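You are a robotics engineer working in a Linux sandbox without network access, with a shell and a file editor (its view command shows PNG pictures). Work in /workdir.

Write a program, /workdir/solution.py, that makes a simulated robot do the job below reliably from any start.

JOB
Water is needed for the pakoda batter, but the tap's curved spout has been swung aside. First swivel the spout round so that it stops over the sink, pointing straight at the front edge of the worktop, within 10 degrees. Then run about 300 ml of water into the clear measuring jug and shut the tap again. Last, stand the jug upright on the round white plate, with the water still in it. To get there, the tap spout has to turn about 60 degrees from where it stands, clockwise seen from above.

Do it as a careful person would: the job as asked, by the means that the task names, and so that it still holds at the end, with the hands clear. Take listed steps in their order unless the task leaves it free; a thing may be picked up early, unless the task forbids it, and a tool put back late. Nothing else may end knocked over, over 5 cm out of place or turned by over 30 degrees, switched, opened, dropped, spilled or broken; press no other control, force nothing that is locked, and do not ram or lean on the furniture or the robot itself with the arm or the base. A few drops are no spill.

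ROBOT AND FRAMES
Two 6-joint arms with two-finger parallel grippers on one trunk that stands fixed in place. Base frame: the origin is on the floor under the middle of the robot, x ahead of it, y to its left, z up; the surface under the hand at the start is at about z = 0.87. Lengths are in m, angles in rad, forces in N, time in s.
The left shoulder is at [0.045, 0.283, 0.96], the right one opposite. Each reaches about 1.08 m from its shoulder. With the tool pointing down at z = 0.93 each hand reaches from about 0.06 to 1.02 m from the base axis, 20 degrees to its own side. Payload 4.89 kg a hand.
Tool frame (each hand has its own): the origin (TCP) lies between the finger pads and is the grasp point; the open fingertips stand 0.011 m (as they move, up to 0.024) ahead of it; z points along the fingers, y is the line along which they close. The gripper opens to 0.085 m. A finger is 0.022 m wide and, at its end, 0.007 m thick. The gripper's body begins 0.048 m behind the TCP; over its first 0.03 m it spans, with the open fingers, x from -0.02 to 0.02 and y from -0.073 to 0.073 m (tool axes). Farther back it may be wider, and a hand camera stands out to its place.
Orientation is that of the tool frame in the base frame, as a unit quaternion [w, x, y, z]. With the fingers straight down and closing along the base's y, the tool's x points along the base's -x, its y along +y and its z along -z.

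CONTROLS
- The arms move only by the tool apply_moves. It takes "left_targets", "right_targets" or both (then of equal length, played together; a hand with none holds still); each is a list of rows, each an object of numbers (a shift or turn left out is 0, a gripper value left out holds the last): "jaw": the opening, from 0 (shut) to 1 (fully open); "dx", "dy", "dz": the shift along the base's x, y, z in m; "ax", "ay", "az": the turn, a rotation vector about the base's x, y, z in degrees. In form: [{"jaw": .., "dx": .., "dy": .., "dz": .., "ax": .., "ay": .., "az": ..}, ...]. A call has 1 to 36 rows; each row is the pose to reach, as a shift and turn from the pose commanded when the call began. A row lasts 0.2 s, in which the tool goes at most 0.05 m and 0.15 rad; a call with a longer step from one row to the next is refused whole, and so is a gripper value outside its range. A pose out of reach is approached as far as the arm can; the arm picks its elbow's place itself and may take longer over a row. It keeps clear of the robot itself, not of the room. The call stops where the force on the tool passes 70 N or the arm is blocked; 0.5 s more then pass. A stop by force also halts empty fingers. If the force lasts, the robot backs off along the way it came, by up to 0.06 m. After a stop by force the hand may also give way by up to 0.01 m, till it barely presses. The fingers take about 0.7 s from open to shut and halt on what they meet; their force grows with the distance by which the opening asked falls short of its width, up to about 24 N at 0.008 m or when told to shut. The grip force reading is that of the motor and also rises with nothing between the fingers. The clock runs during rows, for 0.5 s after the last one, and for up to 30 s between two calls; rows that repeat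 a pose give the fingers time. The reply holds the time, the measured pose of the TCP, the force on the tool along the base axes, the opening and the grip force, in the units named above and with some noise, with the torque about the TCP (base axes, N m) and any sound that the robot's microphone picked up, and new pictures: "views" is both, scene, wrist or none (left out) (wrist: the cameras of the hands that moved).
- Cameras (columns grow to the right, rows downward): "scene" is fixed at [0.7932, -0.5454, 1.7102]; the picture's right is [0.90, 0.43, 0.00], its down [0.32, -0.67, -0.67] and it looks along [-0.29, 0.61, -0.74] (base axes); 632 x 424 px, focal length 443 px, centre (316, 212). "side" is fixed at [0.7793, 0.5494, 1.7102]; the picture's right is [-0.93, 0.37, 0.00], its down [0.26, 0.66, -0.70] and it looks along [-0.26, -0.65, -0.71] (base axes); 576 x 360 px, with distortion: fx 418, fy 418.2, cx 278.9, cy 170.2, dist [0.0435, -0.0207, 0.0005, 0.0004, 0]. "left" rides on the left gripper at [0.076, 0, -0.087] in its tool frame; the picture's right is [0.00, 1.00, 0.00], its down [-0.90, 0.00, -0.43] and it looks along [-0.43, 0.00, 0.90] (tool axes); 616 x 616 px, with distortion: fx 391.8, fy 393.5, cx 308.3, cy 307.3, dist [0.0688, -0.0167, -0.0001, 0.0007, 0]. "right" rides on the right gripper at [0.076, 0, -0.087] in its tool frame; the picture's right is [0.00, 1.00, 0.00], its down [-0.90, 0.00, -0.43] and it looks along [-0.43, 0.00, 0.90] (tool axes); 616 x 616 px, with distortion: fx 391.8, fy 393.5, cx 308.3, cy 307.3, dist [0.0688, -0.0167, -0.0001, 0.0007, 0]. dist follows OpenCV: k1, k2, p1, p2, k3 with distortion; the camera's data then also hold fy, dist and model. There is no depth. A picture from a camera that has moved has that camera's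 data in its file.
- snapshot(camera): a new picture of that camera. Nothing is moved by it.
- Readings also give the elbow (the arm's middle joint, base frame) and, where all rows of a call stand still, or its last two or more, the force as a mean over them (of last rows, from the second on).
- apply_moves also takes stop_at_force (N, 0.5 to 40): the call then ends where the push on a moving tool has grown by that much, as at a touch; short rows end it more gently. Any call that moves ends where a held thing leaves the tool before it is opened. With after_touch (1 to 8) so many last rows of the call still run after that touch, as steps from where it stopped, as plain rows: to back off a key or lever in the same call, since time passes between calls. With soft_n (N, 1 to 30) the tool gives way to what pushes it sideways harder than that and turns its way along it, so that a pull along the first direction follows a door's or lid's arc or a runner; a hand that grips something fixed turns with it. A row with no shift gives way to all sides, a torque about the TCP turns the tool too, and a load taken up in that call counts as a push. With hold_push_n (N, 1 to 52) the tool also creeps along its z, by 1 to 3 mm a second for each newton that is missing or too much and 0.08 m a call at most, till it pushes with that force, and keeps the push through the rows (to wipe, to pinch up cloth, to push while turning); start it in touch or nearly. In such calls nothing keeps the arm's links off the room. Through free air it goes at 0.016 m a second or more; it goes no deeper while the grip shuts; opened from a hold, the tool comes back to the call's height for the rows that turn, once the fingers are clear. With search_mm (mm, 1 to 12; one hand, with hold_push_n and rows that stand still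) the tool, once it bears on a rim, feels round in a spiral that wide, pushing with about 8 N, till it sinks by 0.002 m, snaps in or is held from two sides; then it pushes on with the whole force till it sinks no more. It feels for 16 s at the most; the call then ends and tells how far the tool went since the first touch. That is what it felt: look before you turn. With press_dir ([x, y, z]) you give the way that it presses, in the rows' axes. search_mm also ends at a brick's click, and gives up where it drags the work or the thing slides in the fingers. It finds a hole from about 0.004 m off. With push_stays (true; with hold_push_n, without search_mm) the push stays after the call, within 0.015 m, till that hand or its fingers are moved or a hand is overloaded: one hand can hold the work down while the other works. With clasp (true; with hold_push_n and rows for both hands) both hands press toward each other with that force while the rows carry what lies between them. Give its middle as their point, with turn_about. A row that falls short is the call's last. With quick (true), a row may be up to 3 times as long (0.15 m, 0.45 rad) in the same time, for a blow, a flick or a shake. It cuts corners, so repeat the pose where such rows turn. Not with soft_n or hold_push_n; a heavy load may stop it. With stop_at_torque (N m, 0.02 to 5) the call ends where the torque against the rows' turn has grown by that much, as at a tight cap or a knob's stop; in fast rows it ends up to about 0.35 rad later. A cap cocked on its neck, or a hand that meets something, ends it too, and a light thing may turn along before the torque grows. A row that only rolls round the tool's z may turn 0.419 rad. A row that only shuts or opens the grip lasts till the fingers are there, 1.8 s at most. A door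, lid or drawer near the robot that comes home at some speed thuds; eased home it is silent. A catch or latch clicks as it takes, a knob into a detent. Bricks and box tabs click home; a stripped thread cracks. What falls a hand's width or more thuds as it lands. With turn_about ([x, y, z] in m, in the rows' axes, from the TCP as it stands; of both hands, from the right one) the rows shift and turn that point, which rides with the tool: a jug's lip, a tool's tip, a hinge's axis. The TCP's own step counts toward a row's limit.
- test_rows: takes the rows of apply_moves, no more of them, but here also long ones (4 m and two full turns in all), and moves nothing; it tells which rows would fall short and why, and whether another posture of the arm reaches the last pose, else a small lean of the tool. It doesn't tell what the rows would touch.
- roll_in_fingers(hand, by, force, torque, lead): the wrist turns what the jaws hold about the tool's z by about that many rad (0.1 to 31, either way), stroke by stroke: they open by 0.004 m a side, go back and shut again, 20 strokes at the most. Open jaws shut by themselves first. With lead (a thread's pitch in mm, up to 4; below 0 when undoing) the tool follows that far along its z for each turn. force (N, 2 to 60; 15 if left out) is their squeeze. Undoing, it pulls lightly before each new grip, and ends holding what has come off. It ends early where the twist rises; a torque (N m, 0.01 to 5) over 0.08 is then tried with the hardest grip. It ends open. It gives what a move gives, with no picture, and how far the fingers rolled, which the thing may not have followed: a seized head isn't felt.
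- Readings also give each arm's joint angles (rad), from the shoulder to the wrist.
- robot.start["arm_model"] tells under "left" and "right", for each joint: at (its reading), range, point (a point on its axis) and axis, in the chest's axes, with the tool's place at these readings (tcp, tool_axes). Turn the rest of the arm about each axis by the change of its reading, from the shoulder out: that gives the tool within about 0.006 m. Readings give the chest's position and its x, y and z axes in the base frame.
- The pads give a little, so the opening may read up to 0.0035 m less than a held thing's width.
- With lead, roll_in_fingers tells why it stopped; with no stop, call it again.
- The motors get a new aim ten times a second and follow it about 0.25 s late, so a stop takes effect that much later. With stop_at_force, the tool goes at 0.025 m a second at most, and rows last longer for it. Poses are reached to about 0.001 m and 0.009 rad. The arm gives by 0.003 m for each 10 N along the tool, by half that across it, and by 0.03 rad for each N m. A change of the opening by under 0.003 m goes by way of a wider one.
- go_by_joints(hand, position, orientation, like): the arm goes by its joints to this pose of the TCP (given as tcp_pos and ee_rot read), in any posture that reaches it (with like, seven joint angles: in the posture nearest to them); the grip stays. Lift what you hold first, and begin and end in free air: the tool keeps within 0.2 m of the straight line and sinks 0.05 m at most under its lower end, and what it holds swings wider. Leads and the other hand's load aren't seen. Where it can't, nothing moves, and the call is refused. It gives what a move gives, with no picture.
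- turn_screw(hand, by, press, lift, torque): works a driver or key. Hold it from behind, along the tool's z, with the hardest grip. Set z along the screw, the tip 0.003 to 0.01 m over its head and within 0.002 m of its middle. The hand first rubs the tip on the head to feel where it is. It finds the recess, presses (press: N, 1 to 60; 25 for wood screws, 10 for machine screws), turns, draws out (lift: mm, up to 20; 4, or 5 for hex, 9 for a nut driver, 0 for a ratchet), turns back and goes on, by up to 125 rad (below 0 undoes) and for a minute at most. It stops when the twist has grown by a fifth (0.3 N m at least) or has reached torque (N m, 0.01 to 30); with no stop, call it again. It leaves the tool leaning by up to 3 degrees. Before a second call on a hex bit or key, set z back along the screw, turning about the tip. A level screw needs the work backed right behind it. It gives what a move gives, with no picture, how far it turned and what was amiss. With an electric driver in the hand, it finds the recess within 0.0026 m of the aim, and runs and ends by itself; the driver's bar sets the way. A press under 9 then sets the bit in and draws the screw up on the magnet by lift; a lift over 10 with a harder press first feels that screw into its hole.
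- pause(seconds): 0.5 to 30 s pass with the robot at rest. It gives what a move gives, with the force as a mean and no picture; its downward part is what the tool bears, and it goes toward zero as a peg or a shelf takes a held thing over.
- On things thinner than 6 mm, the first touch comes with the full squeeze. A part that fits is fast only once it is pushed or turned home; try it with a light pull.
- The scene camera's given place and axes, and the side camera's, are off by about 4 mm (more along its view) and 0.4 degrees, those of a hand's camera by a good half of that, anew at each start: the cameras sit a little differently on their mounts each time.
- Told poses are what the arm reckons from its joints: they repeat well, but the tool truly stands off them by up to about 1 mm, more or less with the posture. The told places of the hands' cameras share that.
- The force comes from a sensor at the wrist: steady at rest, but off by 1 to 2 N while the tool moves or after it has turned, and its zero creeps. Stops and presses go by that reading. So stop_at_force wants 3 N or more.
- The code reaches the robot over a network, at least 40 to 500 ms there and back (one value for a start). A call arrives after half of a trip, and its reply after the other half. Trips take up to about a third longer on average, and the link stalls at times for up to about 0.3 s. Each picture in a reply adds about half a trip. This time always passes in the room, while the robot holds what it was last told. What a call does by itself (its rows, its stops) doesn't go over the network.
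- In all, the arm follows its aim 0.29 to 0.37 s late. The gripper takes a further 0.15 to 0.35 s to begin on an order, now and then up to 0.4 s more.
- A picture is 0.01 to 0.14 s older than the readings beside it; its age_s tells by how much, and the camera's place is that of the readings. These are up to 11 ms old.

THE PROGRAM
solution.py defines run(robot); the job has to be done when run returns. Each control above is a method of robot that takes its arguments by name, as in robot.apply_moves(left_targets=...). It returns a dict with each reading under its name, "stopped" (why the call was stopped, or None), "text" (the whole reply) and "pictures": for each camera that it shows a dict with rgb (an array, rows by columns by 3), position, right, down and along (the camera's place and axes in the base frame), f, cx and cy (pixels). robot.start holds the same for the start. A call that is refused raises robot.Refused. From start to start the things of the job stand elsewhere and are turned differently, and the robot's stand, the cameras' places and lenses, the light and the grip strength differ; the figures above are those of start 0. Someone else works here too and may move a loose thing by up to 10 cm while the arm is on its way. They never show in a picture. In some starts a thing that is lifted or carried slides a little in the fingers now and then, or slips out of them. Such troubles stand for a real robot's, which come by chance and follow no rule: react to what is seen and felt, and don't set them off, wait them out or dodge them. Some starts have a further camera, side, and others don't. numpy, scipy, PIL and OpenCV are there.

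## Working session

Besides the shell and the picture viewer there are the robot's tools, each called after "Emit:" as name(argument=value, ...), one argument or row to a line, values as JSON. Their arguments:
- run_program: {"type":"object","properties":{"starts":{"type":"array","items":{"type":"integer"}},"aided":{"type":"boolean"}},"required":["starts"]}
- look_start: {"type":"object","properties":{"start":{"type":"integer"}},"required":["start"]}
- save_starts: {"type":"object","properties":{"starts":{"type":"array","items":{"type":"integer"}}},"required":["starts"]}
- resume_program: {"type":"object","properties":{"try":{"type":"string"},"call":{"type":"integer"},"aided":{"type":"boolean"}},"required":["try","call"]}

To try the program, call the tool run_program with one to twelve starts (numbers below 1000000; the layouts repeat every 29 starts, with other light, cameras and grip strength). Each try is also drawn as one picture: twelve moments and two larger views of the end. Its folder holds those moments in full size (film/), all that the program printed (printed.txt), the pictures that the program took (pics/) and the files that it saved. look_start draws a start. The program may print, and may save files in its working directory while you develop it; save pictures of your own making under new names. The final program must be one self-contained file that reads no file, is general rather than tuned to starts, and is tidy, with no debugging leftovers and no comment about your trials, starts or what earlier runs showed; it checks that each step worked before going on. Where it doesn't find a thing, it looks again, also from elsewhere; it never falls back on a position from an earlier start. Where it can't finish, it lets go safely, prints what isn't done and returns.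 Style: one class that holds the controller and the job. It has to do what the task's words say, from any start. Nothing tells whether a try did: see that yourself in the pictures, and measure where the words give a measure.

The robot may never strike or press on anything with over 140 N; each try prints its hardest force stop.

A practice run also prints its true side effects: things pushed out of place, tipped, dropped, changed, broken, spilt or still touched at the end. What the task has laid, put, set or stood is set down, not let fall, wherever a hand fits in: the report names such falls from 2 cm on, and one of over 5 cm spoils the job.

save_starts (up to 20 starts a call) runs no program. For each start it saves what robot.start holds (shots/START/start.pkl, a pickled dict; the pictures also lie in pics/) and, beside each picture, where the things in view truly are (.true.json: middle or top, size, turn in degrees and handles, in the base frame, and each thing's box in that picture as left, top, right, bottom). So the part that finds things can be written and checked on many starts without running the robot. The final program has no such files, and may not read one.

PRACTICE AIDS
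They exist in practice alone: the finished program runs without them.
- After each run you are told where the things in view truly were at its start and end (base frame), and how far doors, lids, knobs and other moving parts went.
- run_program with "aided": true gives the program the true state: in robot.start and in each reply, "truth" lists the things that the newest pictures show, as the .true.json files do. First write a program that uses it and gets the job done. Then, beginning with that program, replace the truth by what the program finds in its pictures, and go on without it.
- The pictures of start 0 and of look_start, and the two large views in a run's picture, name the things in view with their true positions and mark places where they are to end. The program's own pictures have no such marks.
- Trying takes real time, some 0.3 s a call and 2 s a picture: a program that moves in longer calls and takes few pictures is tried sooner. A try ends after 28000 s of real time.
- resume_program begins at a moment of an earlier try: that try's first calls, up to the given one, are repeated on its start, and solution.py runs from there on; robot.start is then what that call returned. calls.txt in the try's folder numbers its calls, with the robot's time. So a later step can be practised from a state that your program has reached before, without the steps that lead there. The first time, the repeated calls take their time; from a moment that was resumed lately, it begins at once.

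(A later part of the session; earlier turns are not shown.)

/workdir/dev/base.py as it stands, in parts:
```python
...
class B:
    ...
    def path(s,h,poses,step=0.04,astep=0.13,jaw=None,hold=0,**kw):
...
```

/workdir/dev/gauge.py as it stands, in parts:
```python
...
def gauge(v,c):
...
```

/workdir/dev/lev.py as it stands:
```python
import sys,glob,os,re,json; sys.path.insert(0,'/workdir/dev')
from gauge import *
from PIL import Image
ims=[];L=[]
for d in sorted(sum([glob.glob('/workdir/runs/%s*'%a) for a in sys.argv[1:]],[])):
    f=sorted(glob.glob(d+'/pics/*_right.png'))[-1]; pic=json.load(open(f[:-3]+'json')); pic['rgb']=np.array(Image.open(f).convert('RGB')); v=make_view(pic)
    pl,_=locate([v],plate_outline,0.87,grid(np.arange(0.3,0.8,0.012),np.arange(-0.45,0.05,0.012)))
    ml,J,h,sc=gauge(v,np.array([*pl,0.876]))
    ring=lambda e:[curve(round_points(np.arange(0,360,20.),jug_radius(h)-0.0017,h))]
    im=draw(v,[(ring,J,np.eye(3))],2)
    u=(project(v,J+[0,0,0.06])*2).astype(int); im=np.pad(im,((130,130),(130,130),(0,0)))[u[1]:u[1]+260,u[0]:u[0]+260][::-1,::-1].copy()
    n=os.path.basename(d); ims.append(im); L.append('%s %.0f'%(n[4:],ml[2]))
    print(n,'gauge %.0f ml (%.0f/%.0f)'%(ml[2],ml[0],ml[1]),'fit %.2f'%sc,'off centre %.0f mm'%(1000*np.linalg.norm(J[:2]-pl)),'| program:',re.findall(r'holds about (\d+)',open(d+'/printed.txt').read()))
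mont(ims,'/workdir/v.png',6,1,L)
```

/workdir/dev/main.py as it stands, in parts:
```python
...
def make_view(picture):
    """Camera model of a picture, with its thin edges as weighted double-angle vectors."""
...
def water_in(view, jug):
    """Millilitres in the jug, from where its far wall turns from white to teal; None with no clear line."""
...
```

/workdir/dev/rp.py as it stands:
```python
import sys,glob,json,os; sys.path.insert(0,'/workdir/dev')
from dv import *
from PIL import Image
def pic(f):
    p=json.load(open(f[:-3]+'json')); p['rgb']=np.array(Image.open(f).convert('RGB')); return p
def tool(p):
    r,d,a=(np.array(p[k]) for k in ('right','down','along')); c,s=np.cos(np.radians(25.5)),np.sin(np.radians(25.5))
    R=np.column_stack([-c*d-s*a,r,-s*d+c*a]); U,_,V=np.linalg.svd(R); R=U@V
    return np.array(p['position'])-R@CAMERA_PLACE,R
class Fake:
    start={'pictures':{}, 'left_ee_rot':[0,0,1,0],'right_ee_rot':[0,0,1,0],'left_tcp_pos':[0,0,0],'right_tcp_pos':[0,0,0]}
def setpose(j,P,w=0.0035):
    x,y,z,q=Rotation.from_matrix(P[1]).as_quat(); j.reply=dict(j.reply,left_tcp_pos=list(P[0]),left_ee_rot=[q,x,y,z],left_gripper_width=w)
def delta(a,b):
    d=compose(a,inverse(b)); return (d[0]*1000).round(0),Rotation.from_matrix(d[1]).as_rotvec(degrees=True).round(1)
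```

Emit:
run_program(
  starts=[406,408,409,411,413,415,416,417,424,430,431,433],
  aided=false,
)

```text
start 406: the program ran to its end; ended at 189 s after 101 calls; force stops 0; side effects: none; picture: runs/027_start406/film.png
truly, at the start (base frame, m): tap spout middle [0.871, 0.138, 1.142], turned to 60.0 degrees (shut 0.0, open 60.0); measuring jug middle [0.7, -0.145, 0.942], turned -113.0 degrees; side plate top [0.459, -0.161, 0.876], turned 0.0 degrees; side plate middle [0.459, -0.161, 0.88], turned 0.0 degrees
truly, at the end (base frame, m): tap spout middle [0.832, 0.206, 1.142], turned to -0.5 degrees (shut 0.0, open 60.0); measuring jug middle [0.457, -0.176, 0.949], turned -91.0 degrees; side plate middle [0.459, -0.161, 0.88], turned 0.0 degrees; used bowl middle [0.56, 0.68, 0.904], turned -90.0 degrees
truly, parts that move: tap spout turns from 0 (shut) to 60 (open) degrees: 60 at the start, -0.5 to 60 on the way, -0.5 at the end; tap lever turns from 0 (shut) to 40 (open) degrees: 0 at the start, 0 to 0.2 on the way, 0 at the end; kitchen scale tare button slides from 0 (shut) to 2 (open) mm: -0 at the start, -0 to -0 on the way, -0 at the end
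The spout stands 0.0 degrees from straight.
The jug holds about 300 ml and the tap is shut.
The jug stands on the plate.
The spout stands 0.0 degrees from straight.
The job is done.

start 408: the program ran to its end; ended at 172 s after 115 calls; force stops 0; side effects: none; picture: runs/027_start408/film.png
truly, at the start (base frame, m): tap spout middle [0.921, 0.088, 1.142], turned to 60.0 degrees (shut 0.0, open 60.0); measuring jug middle [0.793, -0.197, 0.942], turned -102.0 degrees; side plate top [0.55, -0.21, 0.876], turned -90.0 degrees
truly, at the end (base frame, m): tap spout middle [0.882, 0.154, 1.142], turned to 0.7 degrees (shut 0.0, open 60.0); measuring jug middle [0.543, -0.225, 0.949], turned -116.0 degrees; side plate top [0.55, -0.21, 0.876], turned -90.0 degrees; side plate middle [0.55, -0.21, 0.88], turned -90.0 degrees; used bowl middle [0.61, 0.63, 0.904], turned -90.0 degrees
truly, parts that move: tap spout turns from 0 (shut) to 60 (open) degrees: 60 at the start, 0.7 to 60 on the way, 0.7 at the end; tap lever turns from 0 (shut) to 40 (open) degrees: 0 at the start, 0 to 0.1 on the way, 0 at the end; kitchen scale tare button slides from 0 (shut) to 2 (open) mm: -0 at the start, -0 to -0 on the way, -0 at the end
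The spout stands 0.0 degrees from straight.
The jug holds about 302 ml and the tap is shut.
The jug stands on the plate.
The spout stands 0.0 degrees from straight.
The job is done.

start 409: the program ran to its end; ended at 191 s after 103 calls; force stops 0; side effects: none; picture: runs/027_start409/film.png
truly, at the start (base frame, m): tap spout middle [0.821, 0.138, 1.142], turned to 60.0 degrees (shut 0.0, open 60.0); measuring jug middle [0.691, -0.182, 0.942], turned 153.0 degrees; side plate top [0.423, -0.151, 0.876], turned 87.0 degrees; side plate middle [0.423, -0.151, 0.88], turned 87.0 degrees; lid middle [0.84, -0.15, 1.109], turned -90.0 degrees
truly, at the end (base frame, m): tap spout middle [0.782, 0.204, 1.142], turned to 0.7 degrees (shut 0.0, open 60.0); measuring jug middle [0.41, -0.153, 0.949], turned -165.0 degrees; side plate top [0.423, -0.151, 0.876], turned 87.0 degrees; side plate middle [0.423, -0.151, 0.88], turned 87.0 degrees; used bowl middle [0.51, 0.68, 0.904], turned -90.0 degrees
truly, parts that move: tap spout turns from 0 (shut) to 60 (open) degrees: 60 at the start, 0.7 to 60 on the way, 0.7 at the end; tap lever turns from 0 (shut) to 40 (open) degrees: 0 at the start, 0 to 0 on the way, 0 at the end; kitchen scale tare button slides from 0 (shut) to 2 (open) mm: -0 at the start, -0 to -0 on the way, -0 at the end
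The spout stands 0.0 degrees from straight.
The jug holds about 302 ml and the tap is shut.
The jug stands on the plate.
The spout stands 0.0 degrees from straight.
The job is done.

start 411: the program ran to its end; ended at 195 s after 126 calls; force stops 0; side effects: none; picture: runs/027_start411/film.png
truly, at the start (base frame, m): tap spout middle [0.921, 0.088, 1.142], turned to 60.0 degrees (shut 0.0, open 60.0); measuring jug middle [0.785, -0.185, 0.942], turned -147.0 degrees; side plate top [0.503, -0.211, 0.876], turned 16.0 degrees
truly, at the end (base frame, m): tap spout middle [0.882, 0.155, 1.142], turned to 0.2 degrees (shut 0.0, open 60.0); measuring jug middle [0.508, -0.225, 0.949], turned -70.0 degrees; side plate top [0.503, -0.211, 0.876], turned 16.0 degrees; side plate middle [0.503, -0.211, 0.88], turned 16.0 degrees; used bowl middle [0.61, 0.63, 0.904], turned -90.0 degrees
truly, parts that move: tap spout turns from 0 (shut) to 60 (open) degrees: 60 at the start, 0.2 to 60 on the way, 0.2 at the end; tap lever turns from 0 (shut) to 40 (open) degrees: 0 at the start, 0 to 0.1 on the way, -0 at the end; kitchen scale tare button slides from 0 (shut) to 2 (open) mm: -0 at the start, -0 to -0 on the way, -0 at the end
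The spout stands 0.0 degrees from straight.
The jug holds about 300 ml and the tap is shut.
The jug stands on the plate.
The spout stands 0.0 degrees from straight.
The job is done.

start 413: the program ran to its end; ended at 171 s after 101 calls; force stops 0; side effects: none; picture: runs/027_start413/film.png
truly, at the start (base frame, m): tap spout middle [0.871, 0.088, 1.142], turned to 60.0 degrees (shut 0.0, open 60.0); measuring jug middle [0.722, -0.187, 0.942], turned 1.0 degrees; side plate top [0.5, -0.21, 0.876], turned -90.0 degrees
truly, at the end (base frame, m): tap spout middle [0.832, 0.156, 1.142], turned to -0.4 degrees (shut 0.0, open 60.0); measuring jug middle [0.513, -0.203, 0.949], turned 24.0 degrees; side plate top [0.5, -0.21, 0.876], turned -90.0 degrees; side plate middle [0.5, -0.21, 0.88], turned -90.0 degrees; used bowl middle [0.56, 0.63, 0.904], turned -90.0 degrees
truly, parts that move: tap spout turns from 0 (shut) to 60 (open) degrees: 60 at the start, -0.4 to 60 on the way, -0.4 at the end; tap lever turns from 0 (shut) to 40 (open) degrees: 0 at the start, 0 to 0.3 on the way, 0 at the end; kitchen scale tare button slides from 0 (shut) to 2 (open) mm: -0 at the start, -0 to -0 on the way, -0 at the end
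The spout stands 0.0 degrees from straight.
The jug holds about 300 ml and the tap is shut.
The jug stands on the plate.
The spout stands 0.0 degrees from straight.
The job is done.

start 415: the program ran to its end; ended at 181 s after 113 calls; force stops 0; side effects: none; picture: runs/027_start415/film.png
truly, at the start (base frame, m): tap spout middle [0.821, 0.138, 1.142], turned to 60.0 degrees (shut 0.0, open 60.0); measuring jug middle [0.688, -0.158, 0.942], turned 96.0 degrees; side plate top [0.45, -0.16, 0.876], turned -90.0 degrees; side plate middle [0.45, -0.16, 0.88], turned -90.0 degrees; lid middle [0.84, -0.15, 1.109], turned -90.0 degrees
truly, at the end (base frame, m): tap spout middle [0.782, 0.205, 1.142], turned to 0.5 degrees (shut 0.0, open 60.0); measuring jug middle [0.444, -0.147, 0.949], turned 106.0 degrees; side plate middle [0.45, -0.16, 0.88], turned -90.0 degrees; used bowl middle [0.51, 0.68, 0.904], turned -90.0 degrees
truly, parts that move: tap spout turns from 0 (shut) to 60 (open) degrees: 60 at the start, 0.5 to 60 on the way, 0.5 at the end; tap lever turns from 0 (shut) to 40 (open) degrees: 0 at the start, 0 to 0.1 on the way, 0 at the end; kitchen scale tare button slides from 0 (shut) to 2 (open) mm: -0 at the start, -0 to -0 on the way, -0 at the end
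The spout stands 0.0 degrees from straight.
The jug holds about 304 ml and the tap is shut.
The jug stands on the plate.
The spout stands 0.0 degrees from straight.
The job is done.

start 416: the program ran to its end; ended at 183 s after 117 calls; force stops 0; side effects: none; picture: runs/027_start416/film.png
truly, at the start (base frame, m): tap spout middle [0.871, 0.088, 1.142], turned to 60.0 degrees (shut 0.0, open 60.0); measuring jug middle [0.729, -0.222, 0.942], turned 91.0 degrees; side plate top [0.478, -0.219, 0.876], turned 8.0 degrees; side plate middle [0.478, -0.219, 0.88], turned 8.0 degrees
truly, at the end (base frame, m): tap spout middle [0.832, 0.157, 1.142], turned to -1.0 degrees (shut 0.0, open 60.0); measuring jug middle [0.479, -0.203, 0.949], turned 84.0 degrees; side plate top [0.478, -0.219, 0.876], turned 8.0 degrees; side plate middle [0.478, -0.219, 0.88], turned 8.0 degrees; used bowl middle [0.56, 0.63, 0.904], turned -90.0 degrees
truly, parts that move: tap spout turns from 0 (shut) to 60 (open) degrees: 60 at the start, -1 to 60 on the way, -1 at the end; tap lever turns from 0 (shut) to 40 (open) degrees: 0 at the start, 0 to 0.4 on the way, 0 at the end; kitchen scale tare button slides from 0 (shut) to 2 (open) mm: -0 at the start, -0 to -0 on the way, -0 at the end
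The spout stands -1.5 degrees from straight.
The jug holds about 298 ml and the tap is shut.
The jug stands on the plate.
The spout stands 0.0 degrees from straight.
The job is done.

start 417: the program ran to its end; ended at 195 s after 103 calls; force stops 0; side effects: none; picture: runs/027_start417/film.png
truly, at the start (base frame, m): tap spout middle [0.871, 0.138, 1.142], turned to 60.0 degrees (shut 0.0, open 60.0); measuring jug middle [0.743, -0.154, 0.942], turned -75.0 degrees; side plate top [0.529, -0.16, 0.876], turned -5.0 degrees; side plate middle [0.529, -0.16, 0.88], turned -5.0 degrees
truly, at the end (base frame, m): tap spout middle [0.832, 0.206, 1.142], turned to -0.7 degrees (shut 0.0, open 60.0); measuring jug middle [0.54, -0.174, 0.949], turned -46.0 degrees; side plate top [0.529, -0.16, 0.876], turned -5.0 degrees; used bowl middle [0.56, 0.68, 0.904], turned -90.0 degrees
truly, parts that move: tap spout turns from 0 (shut) to 60 (open) degrees: 60 at the start, -0.7 to 60 on the way, -0.7 at the end; tap lever turns from 0 (shut) to 40 (open) degrees: 0 at the start, 0 to 0.4 on the way, 0 at the end; kitchen scale tare button slides from 0 (shut) to 2 (open) mm: -0 at the start, -0 to -0 on the way, -0 at the end
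The spout stands -1.5 degrees from straight.
The jug holds about 302 ml and the tap is shut.
The jug stands on the plate.
The spout stands -1.5 degrees from straight.
The job is done.

start 424: the program ran to its end; ended at 173 s after 103 calls; force stops 0; side effects: none; picture: runs/027_start424/film.png
truly, at the start (base frame, m): tap spout middle [0.821, 0.188, 1.142], turned to 60.0 degrees (shut 0.0, open 60.0); measuring jug middle [0.696, -0.084, 0.942], turned 178.0 degrees; side plate top [0.399, -0.122, 0.876], turned -92.0 degrees; side plate middle [0.399, -0.122, 0.88], turned -92.0 degrees
truly, at the end (base frame, m): tap spout middle [0.782, 0.256, 1.142], turned to -0.5 degrees (shut 0.0, open 60.0); measuring jug middle [0.386, -0.131, 0.949], turned -146.0 degrees; side plate top [0.399, -0.122, 0.876], turned -92.0 degrees; used bowl middle [0.51, 0.73, 0.904], turned -90.0 degrees
truly, parts that move: tap spout turns from 0 (shut) to 60 (open) degrees: 60 at the start, -0.5 to 60 on the way, -0.5 at the end; tap lever turns from 0 (shut) to 40 (open) degrees: 0 at the start, 0 to 0.2 on the way, 0 at the end; kitchen scale tare button slides from 0 (shut) to 2 (open) mm: -0 at the start, -0 to -0 on the way, -0 at the end
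The spout stands 0.0 degrees from straight.
The jug holds about 300 ml and the tap is shut.
The jug stands on the plate.
The spout stands 0.0 degrees from straight.
The job is done.

start 430: the program ran to its end; ended at 217 s after 114 calls; force stops 0; side effects: none; picture: runs/027_start430/film.png
truly, at the start (base frame, m): tap spout middle [0.921, 0.088, 1.142], turned to 60.0 degrees (shut 0.0, open 60.0); measuring jug middle [0.777, -0.172, 0.942], turned -16.0 degrees; side plate top [0.55, -0.21, 0.876], turned -90.0 degrees
truly, at the end (base frame, m): tap spout middle [0.882, 0.157, 1.142], turned to -1.0 degrees (shut 0.0, open 60.0); measuring jug middle [0.558, -0.201, 0.949], turned 40.0 degrees; side plate middle [0.55, -0.21, 0.88], turned -90.0 degrees; used bowl middle [0.61, 0.63, 0.904], turned -90.0 degrees
truly, parts that move: tap spout turns from 0 (shut) to 60 (open) degrees: 60 at the start, -1 to 60 on the way, -1 at the end; tap lever turns from 0 (shut) to 40 (open) degrees: 0 at the start, 0 to 0.7 on the way, -0 at the end; kitchen scale tare button slides from 0 (shut) to 2 (open) mm: -0 at the start, -0 to -0 on the way, -0 at the end
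The spout stands 0.0 degrees from straight.
The jug holds about 300 ml and the tap is shut.
The jug stands on the plate.
The spout stands 0.0 degrees from straight.
The job is done.

start 431: the program ran to its end; ended at 173 s after 115 calls; force stops 0; side effects: none; picture: runs/027_start431/film.png
truly, at the start (base frame, m): tap spout middle [0.821, 0.188, 1.142], turned to 60.0 degrees (shut 0.0, open 60.0); measuring jug middle [0.672, -0.149, 0.942], turned 174.0 degrees; side plate top [0.45, -0.11, 0.876], turned -90.0 degrees; side plate middle [0.45, -0.11, 0.88], turned -90.0 degrees
truly, at the end (base frame, m): tap spout middle [0.782, 0.255, 1.142], turned to 0.1 degrees (shut 0.0, open 60.0); measuring jug middle [0.437, -0.116, 0.949], turned -146.0 degrees; used bowl middle [0.51, 0.73, 0.904], turned -90.0 degrees
truly, parts that move: tap spout turns from 0 (shut) to 60 (open) degrees: 60 at the start, 0.1 to 60 on the way, 0.1 at the end; tap lever turns from 0 (shut) to 40 (open) degrees: 0 at the start, 0 to 0.1 on the way, -0 at the end; kitchen scale tare button slides from 0 (shut) to 2 (open) mm: -0 at the start, -0 to -0 on the way, -0 at the end
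The spout stands 0.0 degrees from straight.
The jug holds about 300 ml and the tap is shut.
The jug stands on the plate.
The spout stands 0.0 degrees from straight.
The job is done.

start 433: the program ran to its end; ended at 199 s after 114 calls; force stops 0; side effects: none; picture: runs/027_start433/film.png
truly, at the start (base frame, m): tap spout middle [0.871, 0.088, 1.142], turned to 60.0 degrees (shut 0.0, open 60.0); measuring jug middle [0.745, -0.225, 0.942], turned -111.0 degrees; side plate top [0.5, -0.21, 0.876], turned -90.0 degrees; side plate middle [0.5, -0.21, 0.88], turned -90.0 degrees
truly, at the end (base frame, m): tap spout middle [0.832, 0.154, 1.142], turned to 1.0 degrees (shut 0.0, open 60.0); measuring jug middle [0.502, -0.224, 0.949], turned -69.0 degrees; side plate middle [0.5, -0.21, 0.88], turned -90.0 degrees; used bowl middle [0.56, 0.63, 0.904], turned -90.0 degrees
truly, parts that move: tap spout turns from 0 (shut) to 60 (open) degrees: 60 at the start, 1 to 60 on the way, 1 at the end; tap lever turns from 0 (shut) to 40 (open) degrees: 0 at the start, 0 to 0 on the way, -0 at the end; kitchen scale tare button slides from 0 (shut) to 2 (open) mm: -0 at the start, -0 to -0 on the way, -0 at the end
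The spout stands 1.5 degrees from straight.
The jug holds about 296 ml and the tap is shut.
The jug stands on the plate.
The spout stands 1.5 degrees from straight.
The job is done.
```

```bash
cd /workdir/dev; ls ../runs | tail -3; timeout 500 python3 lev.py 027_
```

```text
027_start430
027_start431
027_start433
027_start406 gauge 314 ml (321/306) fit 0.56 off centre 6 mm | program: ['300']
027_start408 gauge 329 ml (313/345) fit 0.56 off centre 4 mm | program: ['302']
027_start409 gauge 293 ml (298/288) fit 0.61 off centre 2 mm | program: ['302']
027_start411 gauge 282 ml (286/278) fit 0.69 off centre 2 mm | program: ['300']
027_start413 gauge 301 ml (306/296) fit 0.62 off centre 2 mm | program: ['300']
027_start415 gauge 309 ml (306/313) fit 0.69 off centre 2 mm | program: ['304']
027_start416 gauge 303 ml (302/304) fit 0.66 off centre 3 mm | program: ['298']
027_start417 gauge 307 ml (310/304) fit 0.58 off centre 3 mm | program: ['302']
027_start424 gauge 307 ml (313/302) fit 0.63 off centre 2 mm | program: ['300']
027_start430 gauge 321 ml (323/319) fit 0.77 off centre 3 mm | program: ['300']
027_start431 gauge 303 ml (308/298) fit 0.62 off centre 1 mm | program: ['300']
027_start433 gauge 306 ml (308/304) fit 0.62 off centre 4 mm | program: ['296']
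```

View /workdir/v.png

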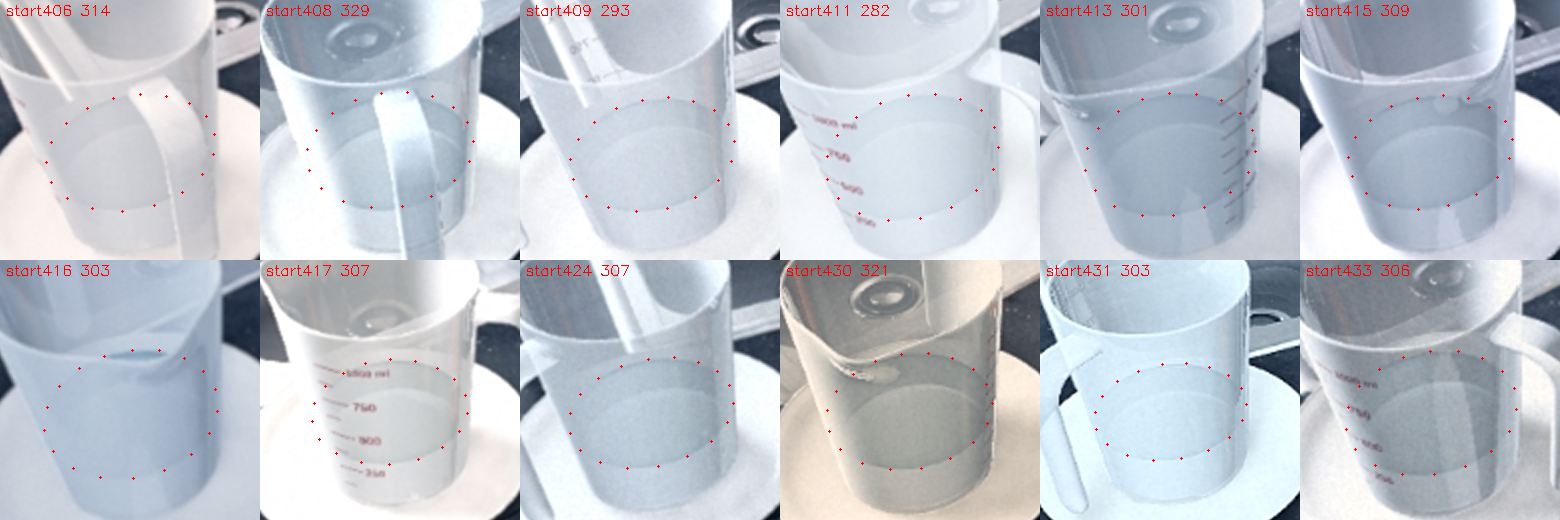

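```bash
cd /workdir/dev; cat > chk.py <<'EOF'
from rp import *
from gauge import gauge
for s,c in ((408,(0.55,-0.21)),(430,(0.55,-0.21)),(411,(0.503,-0.211))):
    d='/workdir/runs/027_start%d/pics/'%s
    for f in sorted(glob.glob(d+'*_right.png'))[-3:-1]+sorted(glob.glob(d+'*_left.png'))[-3:-1]:
        v=make_view(pic(f)); ml,J,h,sc=gauge(v,np.array([*c,0.876])); w=water_in(v,(J,np.eye(3)))
        print(s,os.path.basename(f),np.round(ml),'fit',round(sc,2),'far wall',w and round(w))
EOF
timeout 300 python3 chk.py; cmp /workdir/solution.py /workdir/runs/027_start433/solution.py && cmp /workdir/solution.py main.py && echo "delivered file = tested file"; grep -n -i -E "truth|open\(|pickle|trial|start [0-9]|debug" /workdir/solution.py; awk 'length>120' /workdir/solution.py
```

```text
408 121_right.png [310. 343. 327.] fit 0.61 far wall None
408 125_right.png [310. 343. 327.] fit 0.53 far wall None
408 122_left.png [266. 298. 282.] fit 0.55 far wall 302
408 126_left.png [331. 300. 316.] fit 0.58 far wall 304
430 125_right.png [325. 321. 323.] fit 0.74 far wall 321
430 129_right.png [325. 323. 324.] fit 0.67 far wall None
430 126_left.png [288. 313. 300.] fit 0.64 far wall 313
430 130_left.png [286. 315. 300.] fit 0.62 far wall 315
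411 134_right.png [290. 278. 284.] fit 0.69 far wall 278
411 138_right.png [290. 278. 284.] fit 0.69 far wall 280
411 135_left.png [308. 276. 292.] fit 0.68 far wall 274
411 139_left.png [308. 276. 292.] fit 0.69 far wall 274
delivered file = tested file
341:            trials = random.multivariate_normal(best, cover, 50 * len(spread))
342:            elite = trials[np.argsort(-score(trials, tolerance * scale))[:5 * len(spread)]]
371:    trials = grid(angles, shifts, shifts, shifts[1:-1])
372:    scores = match(views, outline, pose[0] + trials[:, 1:], pose[1] @ turn(axis, trials[:, 0]), tolerance)
```

View /workdir/runs/027_start408/film.png

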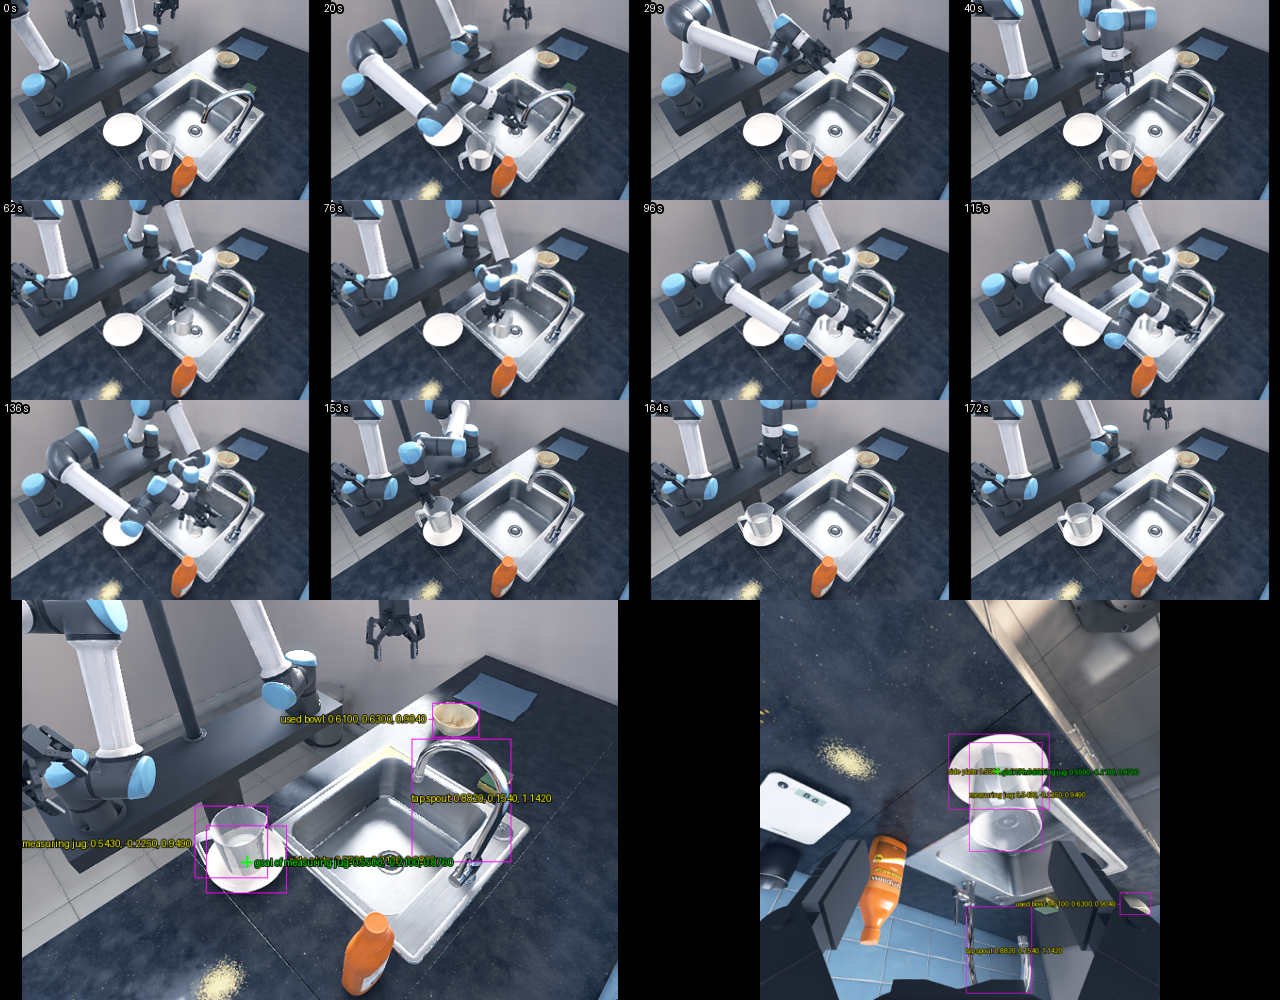

